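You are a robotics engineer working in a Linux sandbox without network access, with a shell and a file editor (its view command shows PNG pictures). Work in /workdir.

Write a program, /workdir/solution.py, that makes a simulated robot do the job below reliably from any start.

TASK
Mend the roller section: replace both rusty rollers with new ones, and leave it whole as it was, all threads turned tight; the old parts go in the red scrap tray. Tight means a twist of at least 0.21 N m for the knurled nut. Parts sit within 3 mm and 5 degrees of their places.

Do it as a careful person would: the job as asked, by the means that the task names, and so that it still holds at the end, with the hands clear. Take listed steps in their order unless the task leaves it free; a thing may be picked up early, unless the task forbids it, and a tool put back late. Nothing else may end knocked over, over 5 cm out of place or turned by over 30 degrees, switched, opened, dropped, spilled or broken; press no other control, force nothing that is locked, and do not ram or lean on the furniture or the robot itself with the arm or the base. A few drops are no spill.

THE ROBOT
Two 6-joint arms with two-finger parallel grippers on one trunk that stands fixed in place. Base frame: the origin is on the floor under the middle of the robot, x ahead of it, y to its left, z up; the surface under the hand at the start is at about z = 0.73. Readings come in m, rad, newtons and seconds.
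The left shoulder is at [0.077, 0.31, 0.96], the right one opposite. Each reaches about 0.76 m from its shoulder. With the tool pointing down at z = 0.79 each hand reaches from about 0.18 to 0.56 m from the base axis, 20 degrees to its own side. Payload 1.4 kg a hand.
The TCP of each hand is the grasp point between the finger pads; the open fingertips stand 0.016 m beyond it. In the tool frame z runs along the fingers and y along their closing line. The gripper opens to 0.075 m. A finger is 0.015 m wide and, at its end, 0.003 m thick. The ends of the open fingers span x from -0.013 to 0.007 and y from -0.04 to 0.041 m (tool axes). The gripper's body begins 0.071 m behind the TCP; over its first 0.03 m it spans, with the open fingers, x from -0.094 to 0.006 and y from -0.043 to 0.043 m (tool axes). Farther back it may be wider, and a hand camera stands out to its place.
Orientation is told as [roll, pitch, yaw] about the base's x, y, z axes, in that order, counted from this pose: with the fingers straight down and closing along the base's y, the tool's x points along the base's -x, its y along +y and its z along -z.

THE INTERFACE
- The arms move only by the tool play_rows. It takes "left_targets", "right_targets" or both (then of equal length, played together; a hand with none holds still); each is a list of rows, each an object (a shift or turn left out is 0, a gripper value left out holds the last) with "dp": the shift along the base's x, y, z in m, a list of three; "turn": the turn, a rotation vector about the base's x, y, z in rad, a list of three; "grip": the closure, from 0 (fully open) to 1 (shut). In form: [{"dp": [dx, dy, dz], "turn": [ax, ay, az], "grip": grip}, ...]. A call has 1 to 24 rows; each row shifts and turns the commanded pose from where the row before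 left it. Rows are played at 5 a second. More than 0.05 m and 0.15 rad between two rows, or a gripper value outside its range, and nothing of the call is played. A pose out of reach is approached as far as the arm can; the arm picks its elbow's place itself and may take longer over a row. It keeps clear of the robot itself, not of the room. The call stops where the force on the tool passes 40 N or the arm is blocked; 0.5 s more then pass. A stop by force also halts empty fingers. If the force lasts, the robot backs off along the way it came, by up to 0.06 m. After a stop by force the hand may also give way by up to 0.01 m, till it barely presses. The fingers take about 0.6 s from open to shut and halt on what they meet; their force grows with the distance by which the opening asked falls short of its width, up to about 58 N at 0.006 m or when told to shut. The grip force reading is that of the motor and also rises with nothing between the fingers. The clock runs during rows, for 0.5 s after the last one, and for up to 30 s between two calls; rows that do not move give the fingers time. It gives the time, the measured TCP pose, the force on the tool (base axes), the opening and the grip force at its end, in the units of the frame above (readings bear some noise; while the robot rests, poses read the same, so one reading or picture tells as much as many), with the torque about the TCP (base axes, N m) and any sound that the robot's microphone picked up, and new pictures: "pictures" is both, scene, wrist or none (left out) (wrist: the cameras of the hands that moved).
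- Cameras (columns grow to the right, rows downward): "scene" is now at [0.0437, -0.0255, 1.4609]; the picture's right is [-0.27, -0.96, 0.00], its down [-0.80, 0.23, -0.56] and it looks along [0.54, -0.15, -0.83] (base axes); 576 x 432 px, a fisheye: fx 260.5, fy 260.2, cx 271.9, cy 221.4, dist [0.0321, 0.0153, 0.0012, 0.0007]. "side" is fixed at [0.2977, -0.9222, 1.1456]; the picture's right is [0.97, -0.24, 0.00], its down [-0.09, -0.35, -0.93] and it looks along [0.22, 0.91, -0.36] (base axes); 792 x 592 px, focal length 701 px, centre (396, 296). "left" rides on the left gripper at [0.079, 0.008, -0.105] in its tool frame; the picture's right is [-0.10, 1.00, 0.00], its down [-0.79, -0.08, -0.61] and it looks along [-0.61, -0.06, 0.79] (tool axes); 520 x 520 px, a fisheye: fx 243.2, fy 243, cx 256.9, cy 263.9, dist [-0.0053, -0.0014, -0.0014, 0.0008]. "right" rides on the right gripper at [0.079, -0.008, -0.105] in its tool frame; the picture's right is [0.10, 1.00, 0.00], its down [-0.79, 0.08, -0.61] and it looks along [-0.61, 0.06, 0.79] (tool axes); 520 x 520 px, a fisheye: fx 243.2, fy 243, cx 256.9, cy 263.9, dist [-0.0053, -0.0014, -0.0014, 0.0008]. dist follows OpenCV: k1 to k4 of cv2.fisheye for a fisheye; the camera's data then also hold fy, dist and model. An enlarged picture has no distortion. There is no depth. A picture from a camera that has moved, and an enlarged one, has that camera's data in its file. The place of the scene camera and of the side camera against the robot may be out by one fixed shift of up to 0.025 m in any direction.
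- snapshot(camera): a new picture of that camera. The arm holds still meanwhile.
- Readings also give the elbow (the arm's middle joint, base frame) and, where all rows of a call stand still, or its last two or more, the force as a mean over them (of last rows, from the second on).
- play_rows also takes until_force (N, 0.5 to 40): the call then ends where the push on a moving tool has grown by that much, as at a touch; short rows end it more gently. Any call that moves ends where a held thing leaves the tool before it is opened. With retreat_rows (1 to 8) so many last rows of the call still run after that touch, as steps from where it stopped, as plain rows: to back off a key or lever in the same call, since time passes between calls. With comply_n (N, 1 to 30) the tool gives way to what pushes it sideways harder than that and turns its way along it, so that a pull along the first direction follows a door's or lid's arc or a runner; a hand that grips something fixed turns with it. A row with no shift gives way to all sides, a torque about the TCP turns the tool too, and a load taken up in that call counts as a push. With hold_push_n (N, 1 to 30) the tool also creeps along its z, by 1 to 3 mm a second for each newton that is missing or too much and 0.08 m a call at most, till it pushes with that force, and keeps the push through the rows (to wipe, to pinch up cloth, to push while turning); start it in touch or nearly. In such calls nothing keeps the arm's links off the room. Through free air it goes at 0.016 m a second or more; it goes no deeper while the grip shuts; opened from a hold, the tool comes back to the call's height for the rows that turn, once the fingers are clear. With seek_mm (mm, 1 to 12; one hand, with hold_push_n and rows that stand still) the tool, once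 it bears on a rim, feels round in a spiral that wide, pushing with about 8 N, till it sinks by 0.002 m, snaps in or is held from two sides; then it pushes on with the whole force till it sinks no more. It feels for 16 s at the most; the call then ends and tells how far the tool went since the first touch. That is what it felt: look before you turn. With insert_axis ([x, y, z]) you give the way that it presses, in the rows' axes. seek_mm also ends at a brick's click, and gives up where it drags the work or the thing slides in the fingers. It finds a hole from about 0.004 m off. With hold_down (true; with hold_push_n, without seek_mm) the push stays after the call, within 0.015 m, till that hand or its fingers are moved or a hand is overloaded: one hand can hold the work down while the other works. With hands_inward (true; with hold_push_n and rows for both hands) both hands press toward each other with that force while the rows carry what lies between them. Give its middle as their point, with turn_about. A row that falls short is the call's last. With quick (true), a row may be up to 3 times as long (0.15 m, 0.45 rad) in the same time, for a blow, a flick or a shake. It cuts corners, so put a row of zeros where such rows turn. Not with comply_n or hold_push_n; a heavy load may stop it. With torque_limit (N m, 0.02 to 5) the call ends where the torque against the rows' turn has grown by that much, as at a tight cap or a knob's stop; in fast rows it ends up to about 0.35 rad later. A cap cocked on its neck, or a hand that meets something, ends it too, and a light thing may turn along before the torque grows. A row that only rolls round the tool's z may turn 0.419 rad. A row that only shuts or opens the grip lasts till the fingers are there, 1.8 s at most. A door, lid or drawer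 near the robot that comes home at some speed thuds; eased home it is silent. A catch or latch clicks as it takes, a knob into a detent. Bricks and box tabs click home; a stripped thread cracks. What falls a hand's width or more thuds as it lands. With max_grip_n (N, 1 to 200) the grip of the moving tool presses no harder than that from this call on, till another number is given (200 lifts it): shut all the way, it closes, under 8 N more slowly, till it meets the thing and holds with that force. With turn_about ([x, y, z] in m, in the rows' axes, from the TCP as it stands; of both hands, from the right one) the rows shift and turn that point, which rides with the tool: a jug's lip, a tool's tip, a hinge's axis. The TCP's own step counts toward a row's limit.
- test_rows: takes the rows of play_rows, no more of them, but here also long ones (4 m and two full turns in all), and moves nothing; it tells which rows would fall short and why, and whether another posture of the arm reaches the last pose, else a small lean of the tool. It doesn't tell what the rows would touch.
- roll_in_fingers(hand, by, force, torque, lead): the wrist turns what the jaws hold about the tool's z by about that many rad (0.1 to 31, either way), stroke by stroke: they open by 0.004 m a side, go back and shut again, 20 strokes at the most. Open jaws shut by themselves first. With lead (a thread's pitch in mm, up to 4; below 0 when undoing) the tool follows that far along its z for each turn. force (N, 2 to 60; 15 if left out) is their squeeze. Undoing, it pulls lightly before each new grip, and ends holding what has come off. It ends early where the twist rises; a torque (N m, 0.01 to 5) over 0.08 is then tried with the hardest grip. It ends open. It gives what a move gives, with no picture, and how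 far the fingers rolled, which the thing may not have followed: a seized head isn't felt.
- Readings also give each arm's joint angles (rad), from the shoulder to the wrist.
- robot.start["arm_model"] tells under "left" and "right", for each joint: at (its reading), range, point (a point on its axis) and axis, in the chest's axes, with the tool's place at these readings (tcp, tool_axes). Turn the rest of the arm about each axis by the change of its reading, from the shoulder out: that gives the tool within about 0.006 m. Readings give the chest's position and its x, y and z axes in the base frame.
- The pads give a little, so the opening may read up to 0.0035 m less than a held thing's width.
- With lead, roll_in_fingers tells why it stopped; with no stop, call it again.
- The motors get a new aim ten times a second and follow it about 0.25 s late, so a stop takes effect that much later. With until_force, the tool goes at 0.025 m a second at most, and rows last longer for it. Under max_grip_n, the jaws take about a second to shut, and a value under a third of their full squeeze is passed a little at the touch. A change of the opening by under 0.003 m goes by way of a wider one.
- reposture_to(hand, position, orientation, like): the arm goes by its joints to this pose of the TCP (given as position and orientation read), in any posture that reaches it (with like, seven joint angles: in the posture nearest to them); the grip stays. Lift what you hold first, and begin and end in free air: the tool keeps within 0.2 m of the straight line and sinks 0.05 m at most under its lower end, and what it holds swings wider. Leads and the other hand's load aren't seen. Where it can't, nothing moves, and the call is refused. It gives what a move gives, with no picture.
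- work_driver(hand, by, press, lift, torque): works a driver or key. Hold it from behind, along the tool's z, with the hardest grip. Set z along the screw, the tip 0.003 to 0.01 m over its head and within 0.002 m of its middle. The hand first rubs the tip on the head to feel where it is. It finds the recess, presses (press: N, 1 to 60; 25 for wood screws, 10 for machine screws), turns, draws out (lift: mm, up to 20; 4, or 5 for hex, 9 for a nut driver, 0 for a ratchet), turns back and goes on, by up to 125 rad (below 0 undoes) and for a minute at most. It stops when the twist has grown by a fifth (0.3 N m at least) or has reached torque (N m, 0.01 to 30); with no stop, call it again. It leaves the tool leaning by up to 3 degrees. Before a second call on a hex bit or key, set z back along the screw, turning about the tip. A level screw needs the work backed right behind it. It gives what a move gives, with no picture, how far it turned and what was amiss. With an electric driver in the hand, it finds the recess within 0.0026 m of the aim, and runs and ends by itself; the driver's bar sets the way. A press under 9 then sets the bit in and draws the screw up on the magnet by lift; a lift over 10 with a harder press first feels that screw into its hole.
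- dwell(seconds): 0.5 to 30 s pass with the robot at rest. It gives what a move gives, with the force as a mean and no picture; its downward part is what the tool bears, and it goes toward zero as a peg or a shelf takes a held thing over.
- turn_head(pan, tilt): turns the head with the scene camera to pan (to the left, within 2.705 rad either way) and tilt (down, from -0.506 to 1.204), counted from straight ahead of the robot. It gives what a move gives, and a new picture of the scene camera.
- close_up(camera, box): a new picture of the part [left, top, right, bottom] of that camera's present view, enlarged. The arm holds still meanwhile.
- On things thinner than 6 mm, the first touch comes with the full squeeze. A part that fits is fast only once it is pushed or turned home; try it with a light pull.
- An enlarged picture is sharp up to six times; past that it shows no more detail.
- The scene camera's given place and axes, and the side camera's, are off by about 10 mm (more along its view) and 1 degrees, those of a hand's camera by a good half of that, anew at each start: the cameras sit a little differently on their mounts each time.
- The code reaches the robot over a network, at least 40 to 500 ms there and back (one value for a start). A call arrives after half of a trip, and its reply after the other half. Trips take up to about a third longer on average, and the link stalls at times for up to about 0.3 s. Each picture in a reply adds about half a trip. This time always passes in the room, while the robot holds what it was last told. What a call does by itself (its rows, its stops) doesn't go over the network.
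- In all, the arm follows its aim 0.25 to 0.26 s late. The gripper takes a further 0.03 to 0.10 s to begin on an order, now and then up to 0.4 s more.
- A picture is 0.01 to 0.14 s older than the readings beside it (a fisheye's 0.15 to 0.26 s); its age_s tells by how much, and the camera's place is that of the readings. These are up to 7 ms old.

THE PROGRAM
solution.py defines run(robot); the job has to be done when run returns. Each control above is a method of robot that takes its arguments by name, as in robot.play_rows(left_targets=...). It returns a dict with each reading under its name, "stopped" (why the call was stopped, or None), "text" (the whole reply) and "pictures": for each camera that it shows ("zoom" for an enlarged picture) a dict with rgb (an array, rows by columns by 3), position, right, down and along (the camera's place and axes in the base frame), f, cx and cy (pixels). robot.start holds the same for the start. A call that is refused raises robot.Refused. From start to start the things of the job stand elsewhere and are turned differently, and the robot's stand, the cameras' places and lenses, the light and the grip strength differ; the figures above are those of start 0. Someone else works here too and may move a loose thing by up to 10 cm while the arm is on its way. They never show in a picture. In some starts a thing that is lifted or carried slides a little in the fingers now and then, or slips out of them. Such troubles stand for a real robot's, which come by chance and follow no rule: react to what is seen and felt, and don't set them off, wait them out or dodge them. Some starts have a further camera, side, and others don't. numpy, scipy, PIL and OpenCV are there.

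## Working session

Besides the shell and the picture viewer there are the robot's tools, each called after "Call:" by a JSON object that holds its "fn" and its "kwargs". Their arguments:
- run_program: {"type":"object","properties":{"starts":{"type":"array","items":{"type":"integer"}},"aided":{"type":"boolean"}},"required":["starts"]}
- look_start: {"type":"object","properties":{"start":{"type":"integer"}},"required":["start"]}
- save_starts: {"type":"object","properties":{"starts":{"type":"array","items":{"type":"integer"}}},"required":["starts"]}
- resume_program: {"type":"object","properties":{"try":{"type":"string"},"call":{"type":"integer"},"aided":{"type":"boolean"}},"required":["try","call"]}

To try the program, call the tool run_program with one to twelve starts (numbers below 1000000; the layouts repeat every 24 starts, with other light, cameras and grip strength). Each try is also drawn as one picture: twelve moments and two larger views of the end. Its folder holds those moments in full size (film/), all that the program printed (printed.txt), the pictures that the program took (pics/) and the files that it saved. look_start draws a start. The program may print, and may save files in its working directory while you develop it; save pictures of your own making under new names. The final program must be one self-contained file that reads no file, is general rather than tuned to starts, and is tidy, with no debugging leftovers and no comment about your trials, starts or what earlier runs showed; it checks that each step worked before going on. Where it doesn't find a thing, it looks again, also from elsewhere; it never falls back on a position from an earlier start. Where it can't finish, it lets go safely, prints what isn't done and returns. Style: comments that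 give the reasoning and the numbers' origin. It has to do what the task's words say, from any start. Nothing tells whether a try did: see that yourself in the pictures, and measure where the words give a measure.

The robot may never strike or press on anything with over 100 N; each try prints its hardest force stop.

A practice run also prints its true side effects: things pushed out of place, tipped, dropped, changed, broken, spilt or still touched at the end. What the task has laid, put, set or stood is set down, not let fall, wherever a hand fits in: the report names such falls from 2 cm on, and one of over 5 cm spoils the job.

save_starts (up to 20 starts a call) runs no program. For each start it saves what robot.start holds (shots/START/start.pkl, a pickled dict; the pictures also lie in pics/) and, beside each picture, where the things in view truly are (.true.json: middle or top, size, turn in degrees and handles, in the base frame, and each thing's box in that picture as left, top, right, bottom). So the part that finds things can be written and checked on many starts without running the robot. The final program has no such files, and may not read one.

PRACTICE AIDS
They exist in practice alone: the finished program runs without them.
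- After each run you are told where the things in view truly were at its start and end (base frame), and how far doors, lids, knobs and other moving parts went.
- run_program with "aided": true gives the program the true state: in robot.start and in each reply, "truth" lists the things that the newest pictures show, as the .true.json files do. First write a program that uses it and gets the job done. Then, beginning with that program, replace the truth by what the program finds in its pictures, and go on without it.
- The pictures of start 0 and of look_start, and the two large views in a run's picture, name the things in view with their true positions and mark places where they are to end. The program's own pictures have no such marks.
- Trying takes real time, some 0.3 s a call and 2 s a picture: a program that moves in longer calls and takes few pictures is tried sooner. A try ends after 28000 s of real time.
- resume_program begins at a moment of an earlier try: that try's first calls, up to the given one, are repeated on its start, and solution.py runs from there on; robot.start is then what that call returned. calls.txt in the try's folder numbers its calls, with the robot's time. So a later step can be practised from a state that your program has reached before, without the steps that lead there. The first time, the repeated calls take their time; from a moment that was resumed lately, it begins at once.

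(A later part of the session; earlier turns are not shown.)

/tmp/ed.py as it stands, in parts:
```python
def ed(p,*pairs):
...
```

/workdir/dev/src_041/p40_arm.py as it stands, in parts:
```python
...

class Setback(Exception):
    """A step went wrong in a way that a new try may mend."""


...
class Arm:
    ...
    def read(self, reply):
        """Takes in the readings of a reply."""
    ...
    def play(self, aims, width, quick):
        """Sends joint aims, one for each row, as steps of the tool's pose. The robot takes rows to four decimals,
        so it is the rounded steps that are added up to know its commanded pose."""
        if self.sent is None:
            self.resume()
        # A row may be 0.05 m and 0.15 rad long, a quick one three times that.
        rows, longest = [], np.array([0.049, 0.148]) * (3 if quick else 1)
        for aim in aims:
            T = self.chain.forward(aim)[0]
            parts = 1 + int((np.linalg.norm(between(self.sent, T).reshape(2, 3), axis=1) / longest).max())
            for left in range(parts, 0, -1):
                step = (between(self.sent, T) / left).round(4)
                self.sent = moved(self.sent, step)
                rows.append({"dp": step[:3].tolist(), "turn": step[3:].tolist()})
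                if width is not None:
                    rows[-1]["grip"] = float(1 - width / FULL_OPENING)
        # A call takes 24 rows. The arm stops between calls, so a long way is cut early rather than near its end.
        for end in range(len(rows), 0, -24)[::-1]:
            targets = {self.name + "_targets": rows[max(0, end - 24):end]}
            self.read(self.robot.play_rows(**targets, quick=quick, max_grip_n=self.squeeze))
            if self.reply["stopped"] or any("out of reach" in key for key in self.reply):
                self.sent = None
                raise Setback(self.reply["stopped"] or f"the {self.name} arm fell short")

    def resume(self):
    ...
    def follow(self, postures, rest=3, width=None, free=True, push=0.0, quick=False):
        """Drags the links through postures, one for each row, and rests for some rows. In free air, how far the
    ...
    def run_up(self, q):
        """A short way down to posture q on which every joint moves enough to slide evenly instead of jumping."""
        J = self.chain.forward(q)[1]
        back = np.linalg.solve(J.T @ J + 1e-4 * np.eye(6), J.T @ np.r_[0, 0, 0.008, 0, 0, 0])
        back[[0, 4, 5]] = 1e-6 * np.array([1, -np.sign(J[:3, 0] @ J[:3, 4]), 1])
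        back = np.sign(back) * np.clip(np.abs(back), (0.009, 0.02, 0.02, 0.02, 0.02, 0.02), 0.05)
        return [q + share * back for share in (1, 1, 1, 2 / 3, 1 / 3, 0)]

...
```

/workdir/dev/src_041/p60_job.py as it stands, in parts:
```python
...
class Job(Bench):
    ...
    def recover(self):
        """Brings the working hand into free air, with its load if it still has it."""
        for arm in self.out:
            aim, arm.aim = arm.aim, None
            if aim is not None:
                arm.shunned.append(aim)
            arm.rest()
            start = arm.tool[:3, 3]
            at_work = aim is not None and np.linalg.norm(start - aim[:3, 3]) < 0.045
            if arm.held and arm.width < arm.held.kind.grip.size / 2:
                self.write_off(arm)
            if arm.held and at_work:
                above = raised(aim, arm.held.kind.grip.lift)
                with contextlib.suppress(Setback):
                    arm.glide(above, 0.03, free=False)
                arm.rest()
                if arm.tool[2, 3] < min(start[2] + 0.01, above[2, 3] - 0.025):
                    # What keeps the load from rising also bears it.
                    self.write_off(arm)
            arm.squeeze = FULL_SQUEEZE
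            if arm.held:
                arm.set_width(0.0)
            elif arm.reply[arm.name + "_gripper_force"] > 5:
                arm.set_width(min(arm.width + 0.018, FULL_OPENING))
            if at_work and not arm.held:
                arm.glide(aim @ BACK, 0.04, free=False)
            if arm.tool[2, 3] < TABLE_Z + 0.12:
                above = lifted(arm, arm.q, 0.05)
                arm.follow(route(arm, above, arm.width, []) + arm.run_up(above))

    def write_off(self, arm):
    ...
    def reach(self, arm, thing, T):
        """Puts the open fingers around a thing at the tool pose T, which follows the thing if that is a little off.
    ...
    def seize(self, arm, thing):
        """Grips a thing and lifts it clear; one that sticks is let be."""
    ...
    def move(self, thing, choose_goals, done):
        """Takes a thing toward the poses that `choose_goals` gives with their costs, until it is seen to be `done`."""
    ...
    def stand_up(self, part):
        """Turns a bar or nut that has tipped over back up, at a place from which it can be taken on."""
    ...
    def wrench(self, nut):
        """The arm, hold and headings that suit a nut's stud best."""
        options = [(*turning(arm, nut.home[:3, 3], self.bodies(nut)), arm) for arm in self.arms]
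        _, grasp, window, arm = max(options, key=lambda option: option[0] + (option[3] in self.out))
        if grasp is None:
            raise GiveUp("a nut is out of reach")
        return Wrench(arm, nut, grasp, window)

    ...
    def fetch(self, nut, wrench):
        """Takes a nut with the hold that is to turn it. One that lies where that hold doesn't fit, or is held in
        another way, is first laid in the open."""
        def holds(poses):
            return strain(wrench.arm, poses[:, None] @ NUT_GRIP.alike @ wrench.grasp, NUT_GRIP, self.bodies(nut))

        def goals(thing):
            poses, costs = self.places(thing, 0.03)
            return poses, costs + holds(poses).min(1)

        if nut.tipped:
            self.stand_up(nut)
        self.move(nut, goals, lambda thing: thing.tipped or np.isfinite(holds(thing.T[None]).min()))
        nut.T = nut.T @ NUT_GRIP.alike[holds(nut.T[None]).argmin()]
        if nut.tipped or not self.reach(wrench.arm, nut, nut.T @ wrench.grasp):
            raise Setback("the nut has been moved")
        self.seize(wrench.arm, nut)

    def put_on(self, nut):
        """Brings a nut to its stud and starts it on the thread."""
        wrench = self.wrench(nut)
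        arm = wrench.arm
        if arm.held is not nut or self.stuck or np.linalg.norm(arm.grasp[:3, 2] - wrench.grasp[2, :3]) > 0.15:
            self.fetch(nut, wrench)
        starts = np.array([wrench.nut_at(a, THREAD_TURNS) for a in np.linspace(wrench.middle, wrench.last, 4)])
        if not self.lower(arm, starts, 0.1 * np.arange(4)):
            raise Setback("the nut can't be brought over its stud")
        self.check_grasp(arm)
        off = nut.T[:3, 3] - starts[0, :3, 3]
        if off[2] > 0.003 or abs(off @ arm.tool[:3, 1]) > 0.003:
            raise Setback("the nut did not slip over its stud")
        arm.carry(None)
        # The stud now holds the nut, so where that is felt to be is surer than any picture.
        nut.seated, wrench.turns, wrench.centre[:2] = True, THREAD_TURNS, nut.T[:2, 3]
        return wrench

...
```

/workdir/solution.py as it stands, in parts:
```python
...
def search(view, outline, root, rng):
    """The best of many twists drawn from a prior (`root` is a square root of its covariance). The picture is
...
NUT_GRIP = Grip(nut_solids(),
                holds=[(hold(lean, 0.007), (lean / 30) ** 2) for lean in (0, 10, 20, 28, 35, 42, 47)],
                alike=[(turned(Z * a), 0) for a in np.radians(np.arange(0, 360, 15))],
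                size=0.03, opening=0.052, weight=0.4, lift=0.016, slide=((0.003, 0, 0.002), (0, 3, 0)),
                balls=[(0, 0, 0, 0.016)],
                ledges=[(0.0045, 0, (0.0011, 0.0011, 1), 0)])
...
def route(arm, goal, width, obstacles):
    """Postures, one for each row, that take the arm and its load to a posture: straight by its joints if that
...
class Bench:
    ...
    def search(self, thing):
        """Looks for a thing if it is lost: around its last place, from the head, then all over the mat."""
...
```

View /workdir/runs/041_start364/film.png

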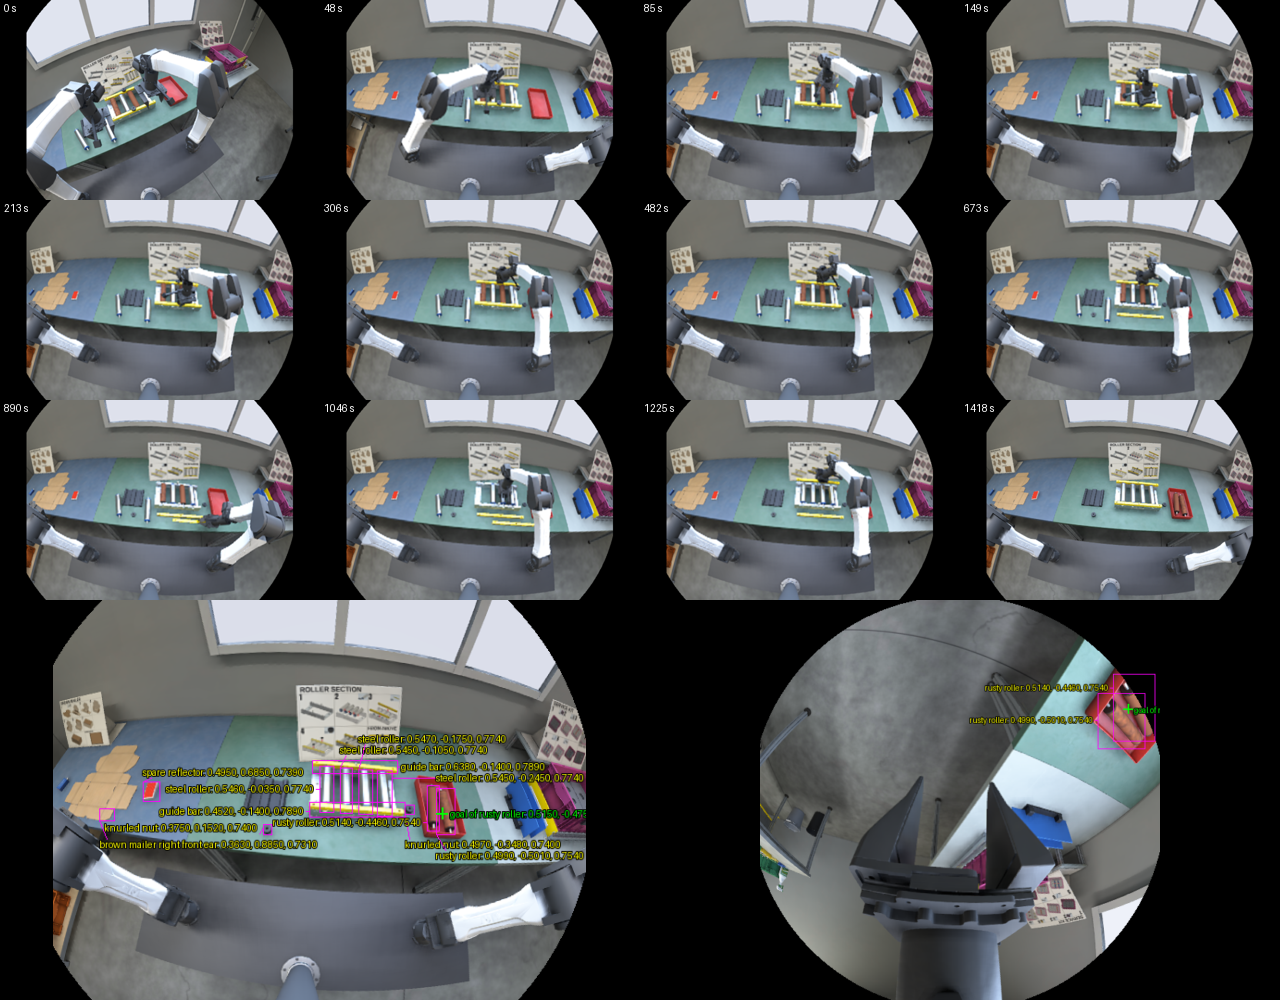

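View /workdir/tmp/sheet.png

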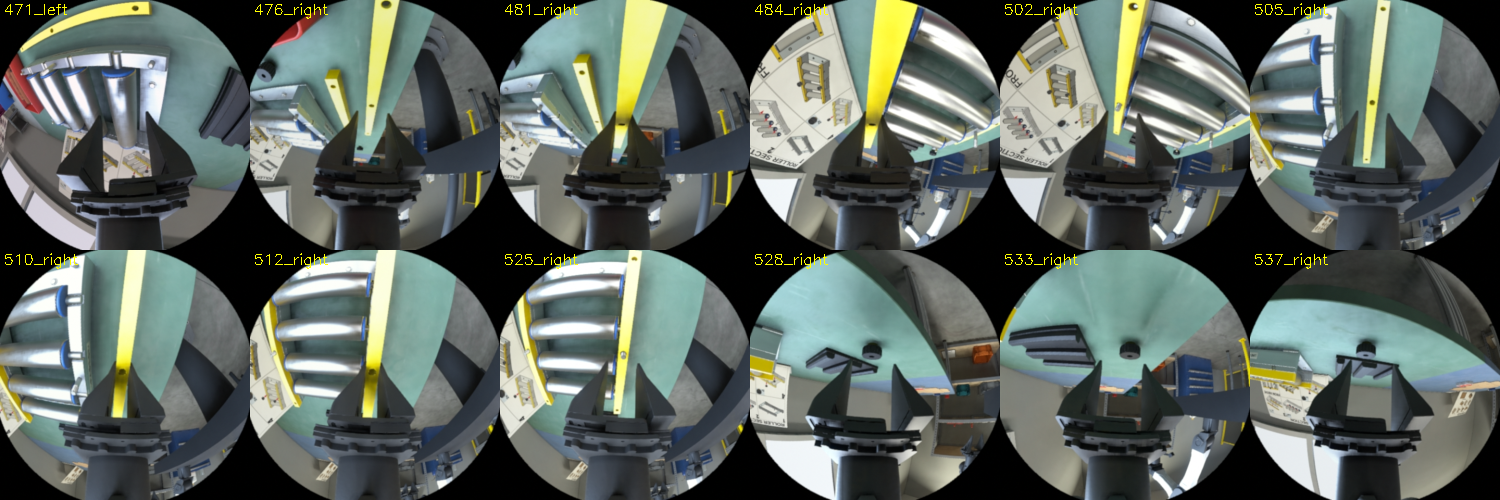

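```bash
cd /workdir && grep -n "^class Setback" -A3 src/*.py && python3 - <<'E'
exec(open('/workdir/dev/ed.py').read())
import re,glob
f=[f for f in glob.glob('src/*.py') if 'class Setback' in open(f).read()][0]
s=open(f).read(); m=re.search(r'class Setback\(Exception\):\n    """.*?"""\n',s,re.S)
open(f,'w').write(s[:m.end()]+'\n\nclass OutOfReach(Setback):\n    """A move fell short, though nothing stopped it."""\n'+s[m.end():])
ed('src/p40_arm.py',
"""            if self.reply["stopped"] or any("out of reach" in key for key in self.reply):
                self.sent = None
                raise Setback(self.reply["stopped"] or f"the {self.name} arm fell short")
""","""            stopped = self.reply["stopped"]
            if stopped or any("out of reach" in key for key in self.reply):
                self.sent = None
                raise Setback(stopped) if stopped else OutOfReach(f"the {self.name} arm fell short")
""")
ed('src/p60_job.py',
"""                arm.follow(route(arm, above, arm.width, []) + arm.run_up(above))
""","""                # Where the arm has no room to rise so far, its next way starts from where it has got to.
                with contextlib.suppress(OutOfReach):
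                    arm.follow(route(arm, above, arm.width, []) + arm.run_up(above))
""",
("""        if nut.tipped:
            self.stand_up(nut)
""","""    def put_on"""),
"""        # Each side shows the nut in a slightly different place, so the hand aims anew before it tries another side.
        for _ in range(3):
            if nut.tipped:
                self.stand_up(nut)
            self.move(nut, goals, lambda thing: thing.tipped or np.isfinite(holds(thing.T[None]).min()))
            nut.T = nut.T @ NUT_GRIP.alike[holds(nut.T[None]).argmin()]
            if not nut.tipped and self.reach(wrench.arm, nut, nut.T @ wrench.grasp):
                self.seize(wrench.arm, nut)
                return
        raise Setback("the nut has been moved")

""")
E
dev/mk.sh final && python3 dev/lint.py solution.py; diff dev/final_041.py solution.py; python3 -c "import solution; print(solution.OutOfReach.__mro__)"; cp solution.py dev/final_042.py; md5sum solution.py
```

```text
src/p40_arm.py:95:class Setback(Exception):
src/p40_arm.py-96-    """A step went wrong in a way that a new try may mend."""
src/p40_arm.py-97-
src/p40_arm.py-98-
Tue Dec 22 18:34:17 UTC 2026
no doc: ['hit', 'outline', 'goals']
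long [] lines 2495
1078a1079,1082
> class OutOfReach(Setback):
>     """A move fell short, though nothing stopped it."""
> 
> 
1179c1183,1184
<             if self.reply["stopped"] or any("out of reach" in key for key in self.reply):
---
>             stopped = self.reply["stopped"]
>             if stopped or any("out of reach" in key for key in self.reply):
1181c1186
<                 raise Setback(self.reply["stopped"] or f"the {self.name} arm fell short")
---
>                 raise Setback(stopped) if stopped else OutOfReach(f"the {self.name} arm fell short")
2065c2070,2072
<                 arm.follow(route(arm, above, arm.width, []) + arm.run_up(above))
---
>                 # Where the arm has no room to rise so far, its next way starts from where it has got to.
>                 with contextlib.suppress(OutOfReach):
>                     arm.follow(route(arm, above, arm.width, []) + arm.run_up(above))
2392,2398c2399,2408
<         if nut.tipped:
<             self.stand_up(nut)
<         self.move(nut, goals, lambda thing: thing.tipped or np.isfinite(holds(thing.T[None]).min()))
<         nut.T = nut.T @ NUT_GRIP.alike[holds(nut.T[None]).argmin()]
<         if nut.tipped or not self.reach(wrench.arm, nut, nut.T @ wrench.grasp):
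<             raise Setback("the nut has been moved")
<         self.seize(wrench.arm, nut)
---
>         # Each side shows the nut in a slightly different place, so the hand aims anew before it tries another side.
>         for _ in range(3):
>             if nut.tipped:
>                 self.stand_up(nut)
>             self.move(nut, goals, lambda thing: thing.tipped or np.isfinite(holds(thing.T[None]).min()))
>             nut.T = nut.T @ NUT_GRIP.alike[holds(nut.T[None]).argmin()]
>             if not nut.tipped and self.reach(wrench.arm, nut, nut.T @ wrench.grasp):
>                 self.seize(wrench.arm, nut)
>                 return
>         raise Setback("the nut has been moved")
(<class 'solution.OutOfReach'>, <class 'solution.Setback'>, <class 'Exception'>, <class 'BaseException'>, <class 'object'>)
83c5fb6a1ef47e7ef95ecf8e5b20a6ca  solution.py
```

Call:
{"fn": "run_program", "kwargs": {"starts": [364,388,372,374]}}

```text
start 364: the program ran to its end; ended at 3331 s after 1120 calls; force stops 0; side effects: none; picture: runs/042_start364/film.png
truly, at the start (base frame, m): steel roller middle [0.436, 0.271, 0.75], turned -73.0 degrees; steel roller middle [0.545, -0.105, 0.774], turned -90.0 degrees; steel roller middle [0.417, 0.061, 0.75], turned 93.0 degrees; steel roller middle [0.545, -0.245, 0.774], turned -90.0 degrees; guide bar middle [0.452, -0.14, 0.789], turned -90.0 degrees; guide bar middle [0.638, -0.14, 0.789], turned -90.0 degrees; knurled nut middle [0.452, -0.14, 0.808], turned -90.0 degrees; knurled nut middle [0.638, -0.14, 0.808], turned -90.0 degrees; rusty roller middle [0.545, -0.035, 0.774], turned -90.0 degrees; rusty roller middle [0.545, -0.175, 0.774], turned -90.0 degrees; red scrap tray top [0.515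, -0.475, 0.733], turned -90.0 degrees; roller cradle middle [0.515, 0.18, 0.74], turned -90.0 degrees; scrap tray middle [0.515, -0.475, 0.752], turned -90.0 degrees
truly, at the end (base frame, m): steel roller middle [0.545, -0.035, 0.774], turned -90.0 degrees; steel roller middle [0.545, -0.105, 0.774], turned -90.0 degrees; steel roller middle [0.545, -0.175, 0.774], turned 90.0 degrees; steel roller middle [0.545, -0.245, 0.774], turned -90.0 degrees; guide bar middle [0.452, -0.141, 0.789], turned -90.0 degrees; guide bar middle [0.638, -0.14, 0.789], turned -90.0 degrees; knurled nut middle [0.452, -0.14, 0.808], turned -22.0 degrees; knurled nut middle [0.638, -0.14, 0.808], turned -66.0 degrees; rusty roller middle [0.502, -0.501, 0.754], turned -91.0 degrees; rusty roller middle [0.515, -0.446, 0.754], turned -99.0 degrees; red scrap tray top [0.515, -0.475, 0.733], turned -90.0 degrees
truly, parts that move: brown mailer right front ear turns from 90 (shut) to 0 (open) degrees: -0 at the start, -0 to -0 on the way, -0 at the end; brown mailer right inner wall turns from 90 (shut) to 0 (open) degrees: 0 at the start, 0 to 0 on the way, 0 at the end; brown mailer right wall top turns from 90 (shut) to 0 (open) degrees: 0 at the start, 0 to 0 on the way, 0 at the end; brown mailer right outer wall turns from 90 (shut) to 0 (open) degrees: 0 at the start, 0 to 0 on the way, 0 at the end
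Both rusty rollers are replaced and in the scrap tray, and both nuts are tight.

start 388: the program ran to its end; ended at 2066 s after 679 calls; force stops 0; side effects: none; picture: runs/042_start388/film.png
truly, at the start (base frame, m): steel roller middle [0.436, 0.271, 0.75], turned -73.0 degrees; steel roller middle [0.545, -0.105, 0.774], turned -90.0 degrees; steel roller middle [0.417, 0.061, 0.75], turned 93.0 degrees; steel roller middle [0.545, -0.245, 0.774], turned -90.0 degrees; guide bar middle [0.452, -0.14, 0.789], turned -90.0 degrees; guide bar middle [0.638, -0.14, 0.789], turned -90.0 degrees; knurled nut middle [0.452, -0.14, 0.808], turned -90.0 degrees; knurled nut middle [0.638, -0.14, 0.808], turned -90.0 degrees; rusty roller middle [0.545, -0.035, 0.774], turned -90.0 degrees; rusty roller middle [0.545, -0.175, 0.774], turned -90.0 degrees; red scrap tray top [0.515, -0.475, 0.733], turned -90.0 degrees; roller cradle middle [0.515, 0.18, 0.74], turned -90.0 degrees; scrap tray middle [0.515, -0.475, 0.752], turned -90.0 degrees
truly, at the end (base frame, m): steel roller middle [0.546, -0.035, 0.774], turned -90.0 degrees; steel roller middle [0.545, -0.105, 0.774], turned -90.0 degrees; steel roller middle [0.544, -0.175, 0.774], turned 90.0 degrees; steel roller middle [0.545, -0.245, 0.774], turned -90.0 degrees; guide bar middle [0.452, -0.141, 0.789], turned -90.0 degrees; guide bar middle [0.638, -0.14, 0.789], turned -90.0 degrees; knurled nut middle [0.452, -0.14, 0.808], turned -122.0 degrees; knurled nut middle [0.638, -0.14, 0.808], turned -43.0 degrees; rusty roller middle [0.501, -0.501, 0.754], turned -90.0 degrees; rusty roller middle [0.514, -0.446, 0.754], turned -99.0 degrees; red scrap tray top [0.515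, -0.475, 0.733], turned -90.0 degrees; brown mailer right front ear middle [0.363, 0.885, 0.731], turned to -0.0 degrees (shut 90.0, open 0.0)
truly, parts that move: brown mailer right front ear turns from 90 (shut) to 0 (open) degrees: -0 at the start, -0 to -0 on the way, -0 at the end; brown mailer right inner wall turns from 90 (shut) to 0 (open) degrees: 0 at the start, 0 to 0 on the way, 0 at the end; brown mailer right wall top turns from 90 (shut) to 0 (open) degrees: 0 at the start, 0 to 0 on the way, 0 at the end; brown mailer right outer wall turns from 90 (shut) to 0 (open) degrees: 0 at the start, 0 to 0 on the way, 0 at the end
Both rusty rollers are replaced and in the scrap tray, and both nuts are tight.

start 372: the program ran to its end; ended at 2272 s after 939 calls; force stops 0; side effects: none; picture: runs/042_start372/film.png
truly, at the start (base frame, m): steel roller middle [0.379, 0.393, 0.758], turned -80.0 degrees; steel roller middle [0.445, 0.045, 0.774], turned -90.0 degrees; steel roller middle [0.547, 0.228, 0.75], turned -70.0 degrees; steel roller middle [0.445, -0.095, 0.774], turned -90.0 degrees; guide bar middle [0.352, 0.01, 0.789], turned -90.0 degrees; guide bar middle [0.538, 0.01, 0.789], turned -90.0 degrees; knurled nut middle [0.352, 0.01, 0.808], turned -90.0 degrees; knurled nut middle [0.538, 0.01, 0.808], turned -90.0 degrees; rusty roller middle [0.445, 0.115, 0.774], turned -90.0 degrees; rusty roller middle [0.445, -0.025, 0.774], turned -90.0 degrees; red scrap tray top [0.415, -0.325, 0.733], turned -90.0 degrees; scrap tray middle [0.415, -0.325, 0.752], turned -90.0 degrees; roller cradle middle [0.386, 0.358, 0.74], turned -80.0 degrees; leaflet middle [0.667, -0.072, 0.863], turned -90.0 degrees
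truly, at the end (base frame, m): steel roller middle [0.446, 0.115, 0.774], turned -90.0 degrees; steel roller middle [0.445, 0.045, 0.774], turned -90.0 degrees; steel roller middle [0.446, -0.025, 0.774], turned -90.0 degrees; steel roller middle [0.445, -0.095, 0.774], turned -90.0 degrees; guide bar middle [0.352, 0.011, 0.789], turned -90.0 degrees; guide bar middle [0.538, 0.01, 0.789], turned -90.0 degrees; knurled nut middle [0.352, 0.01, 0.808], turned -108.0 degrees; knurled nut middle [0.538, 0.01, 0.808], turned -84.0 degrees; rusty roller middle [0.411, -0.354, 0.754], turned -82.0 degrees; rusty roller middle [0.415, -0.297, 0.754], turned -81.0 degrees; red scrap tray top [0.415, -0.325, 0.733], turned -90.0 degrees; divider middle [0.435, -0.755, 0.786], turned -90.0 degrees; spare reflector middle [0.395, 0.835, 0.739], turned 10.0 degrees; slotted stand middle [0.435, -0.805, 0.745], turned -90.0 degrees; order card middle [0.435, -0.856, 0.775], turned 0.0 degrees; roller cradle middle [0.386, 0.358, 0.74], turned -80.0 degrees
Both rusty rollers are replaced and in the scrap tray, and both nuts are tight.

start 374: the program ran to its end; ended at 1295 s after 468 calls; force stops 0; side effects: none; picture: runs/042_start374/film.png
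truly, at the start (base frame, m): steel roller middle [0.307, 0.309, 0.758], turned -72.0 degrees; steel roller middle [0.395, -0.055, 0.774], turned -90.0 degrees; steel roller middle [0.3, 0.119, 0.75], turned -101.0 degrees; steel roller middle [0.395, -0.195, 0.774], turned -90.0 degrees; guide bar middle [0.302, -0.09, 0.789], turned -90.0 degrees; guide bar middle [0.488, -0.09, 0.789], turned -90.0 degrees; knurled nut middle [0.302, -0.09, 0.808], turned -90.0 degrees; knurled nut middle [0.488, -0.09, 0.808], turned -90.0 degrees; rusty roller middle [0.395, 0.015, 0.774], turned -90.0 degrees; rusty roller middle [0.395, -0.125, 0.774], turned -90.0 degrees; red scrap tray top [0.365, -0.425, 0.733], turned -90.0 degrees; roller cradle middle [0.318, 0.274, 0.74], turned -72.0 degrees; scrap tray middle [0.365, -0.425, 0.752], turned -90.0 degrees
truly, at the end (base frame, m): steel roller middle [0.394, 0.015, 0.774], turned -90.0 degrees; steel roller middle [0.395, -0.055, 0.774], turned -90.0 degrees; steel roller middle [0.395, -0.125, 0.774], turned 90.0 degrees; steel roller middle [0.395, -0.195, 0.774], turned -90.0 degrees; guide bar middle [0.302, -0.09, 0.789], turned -90.0 degrees; guide bar middle [0.488, -0.09, 0.789], turned -90.0 degrees; knurled nut middle [0.302, -0.09, 0.808], turned -46.0 degrees; knurled nut middle [0.488, -0.09, 0.808], turned -80.0 degrees; rusty roller middle [0.362, -0.462, 0.754], turned -90.0 degrees; rusty roller middle [0.364, -0.397, 0.754], turned -81.0 degrees; red scrap tray top [0.365, -0.425, 0.733], turned -90.0 degrees; spare reflector middle [0.345, 0.735, 0.739], turned 10.0 degrees; scrap tray middle [0.365, -0.425, 0.752], turned -90.0 degrees; brown mailer right inner wall middle [0.31, 0.861,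 0.731], turned to 0.0 degrees (shut 90.0, open 0.0); divider middle [0.385, -0.855, 0.786], turned -90.0 degrees; brown mailer right wall top middle [0.31, 0.895, 0.731], turned to 0.0 degrees (shut 90.0, open 0.0)
truly, parts that move: brown mailer right inner wall turns from 90 (shut) to 0 (open) degrees: 0 at the start, 0 to 0 on the way, 0 at the end; brown mailer right wall top turns from 90 (shut) to 0 (open) degrees: 0 at the start, 0 to 0 on the way, 0 at the end; brown mailer right front ear turns from 90 (shut) to 0 (open) degrees: -0 at the start, -0 to -0 on the way, -0 at the end
Both rusty rollers are replaced and in the scrap tray, and both nuts are tight.
```

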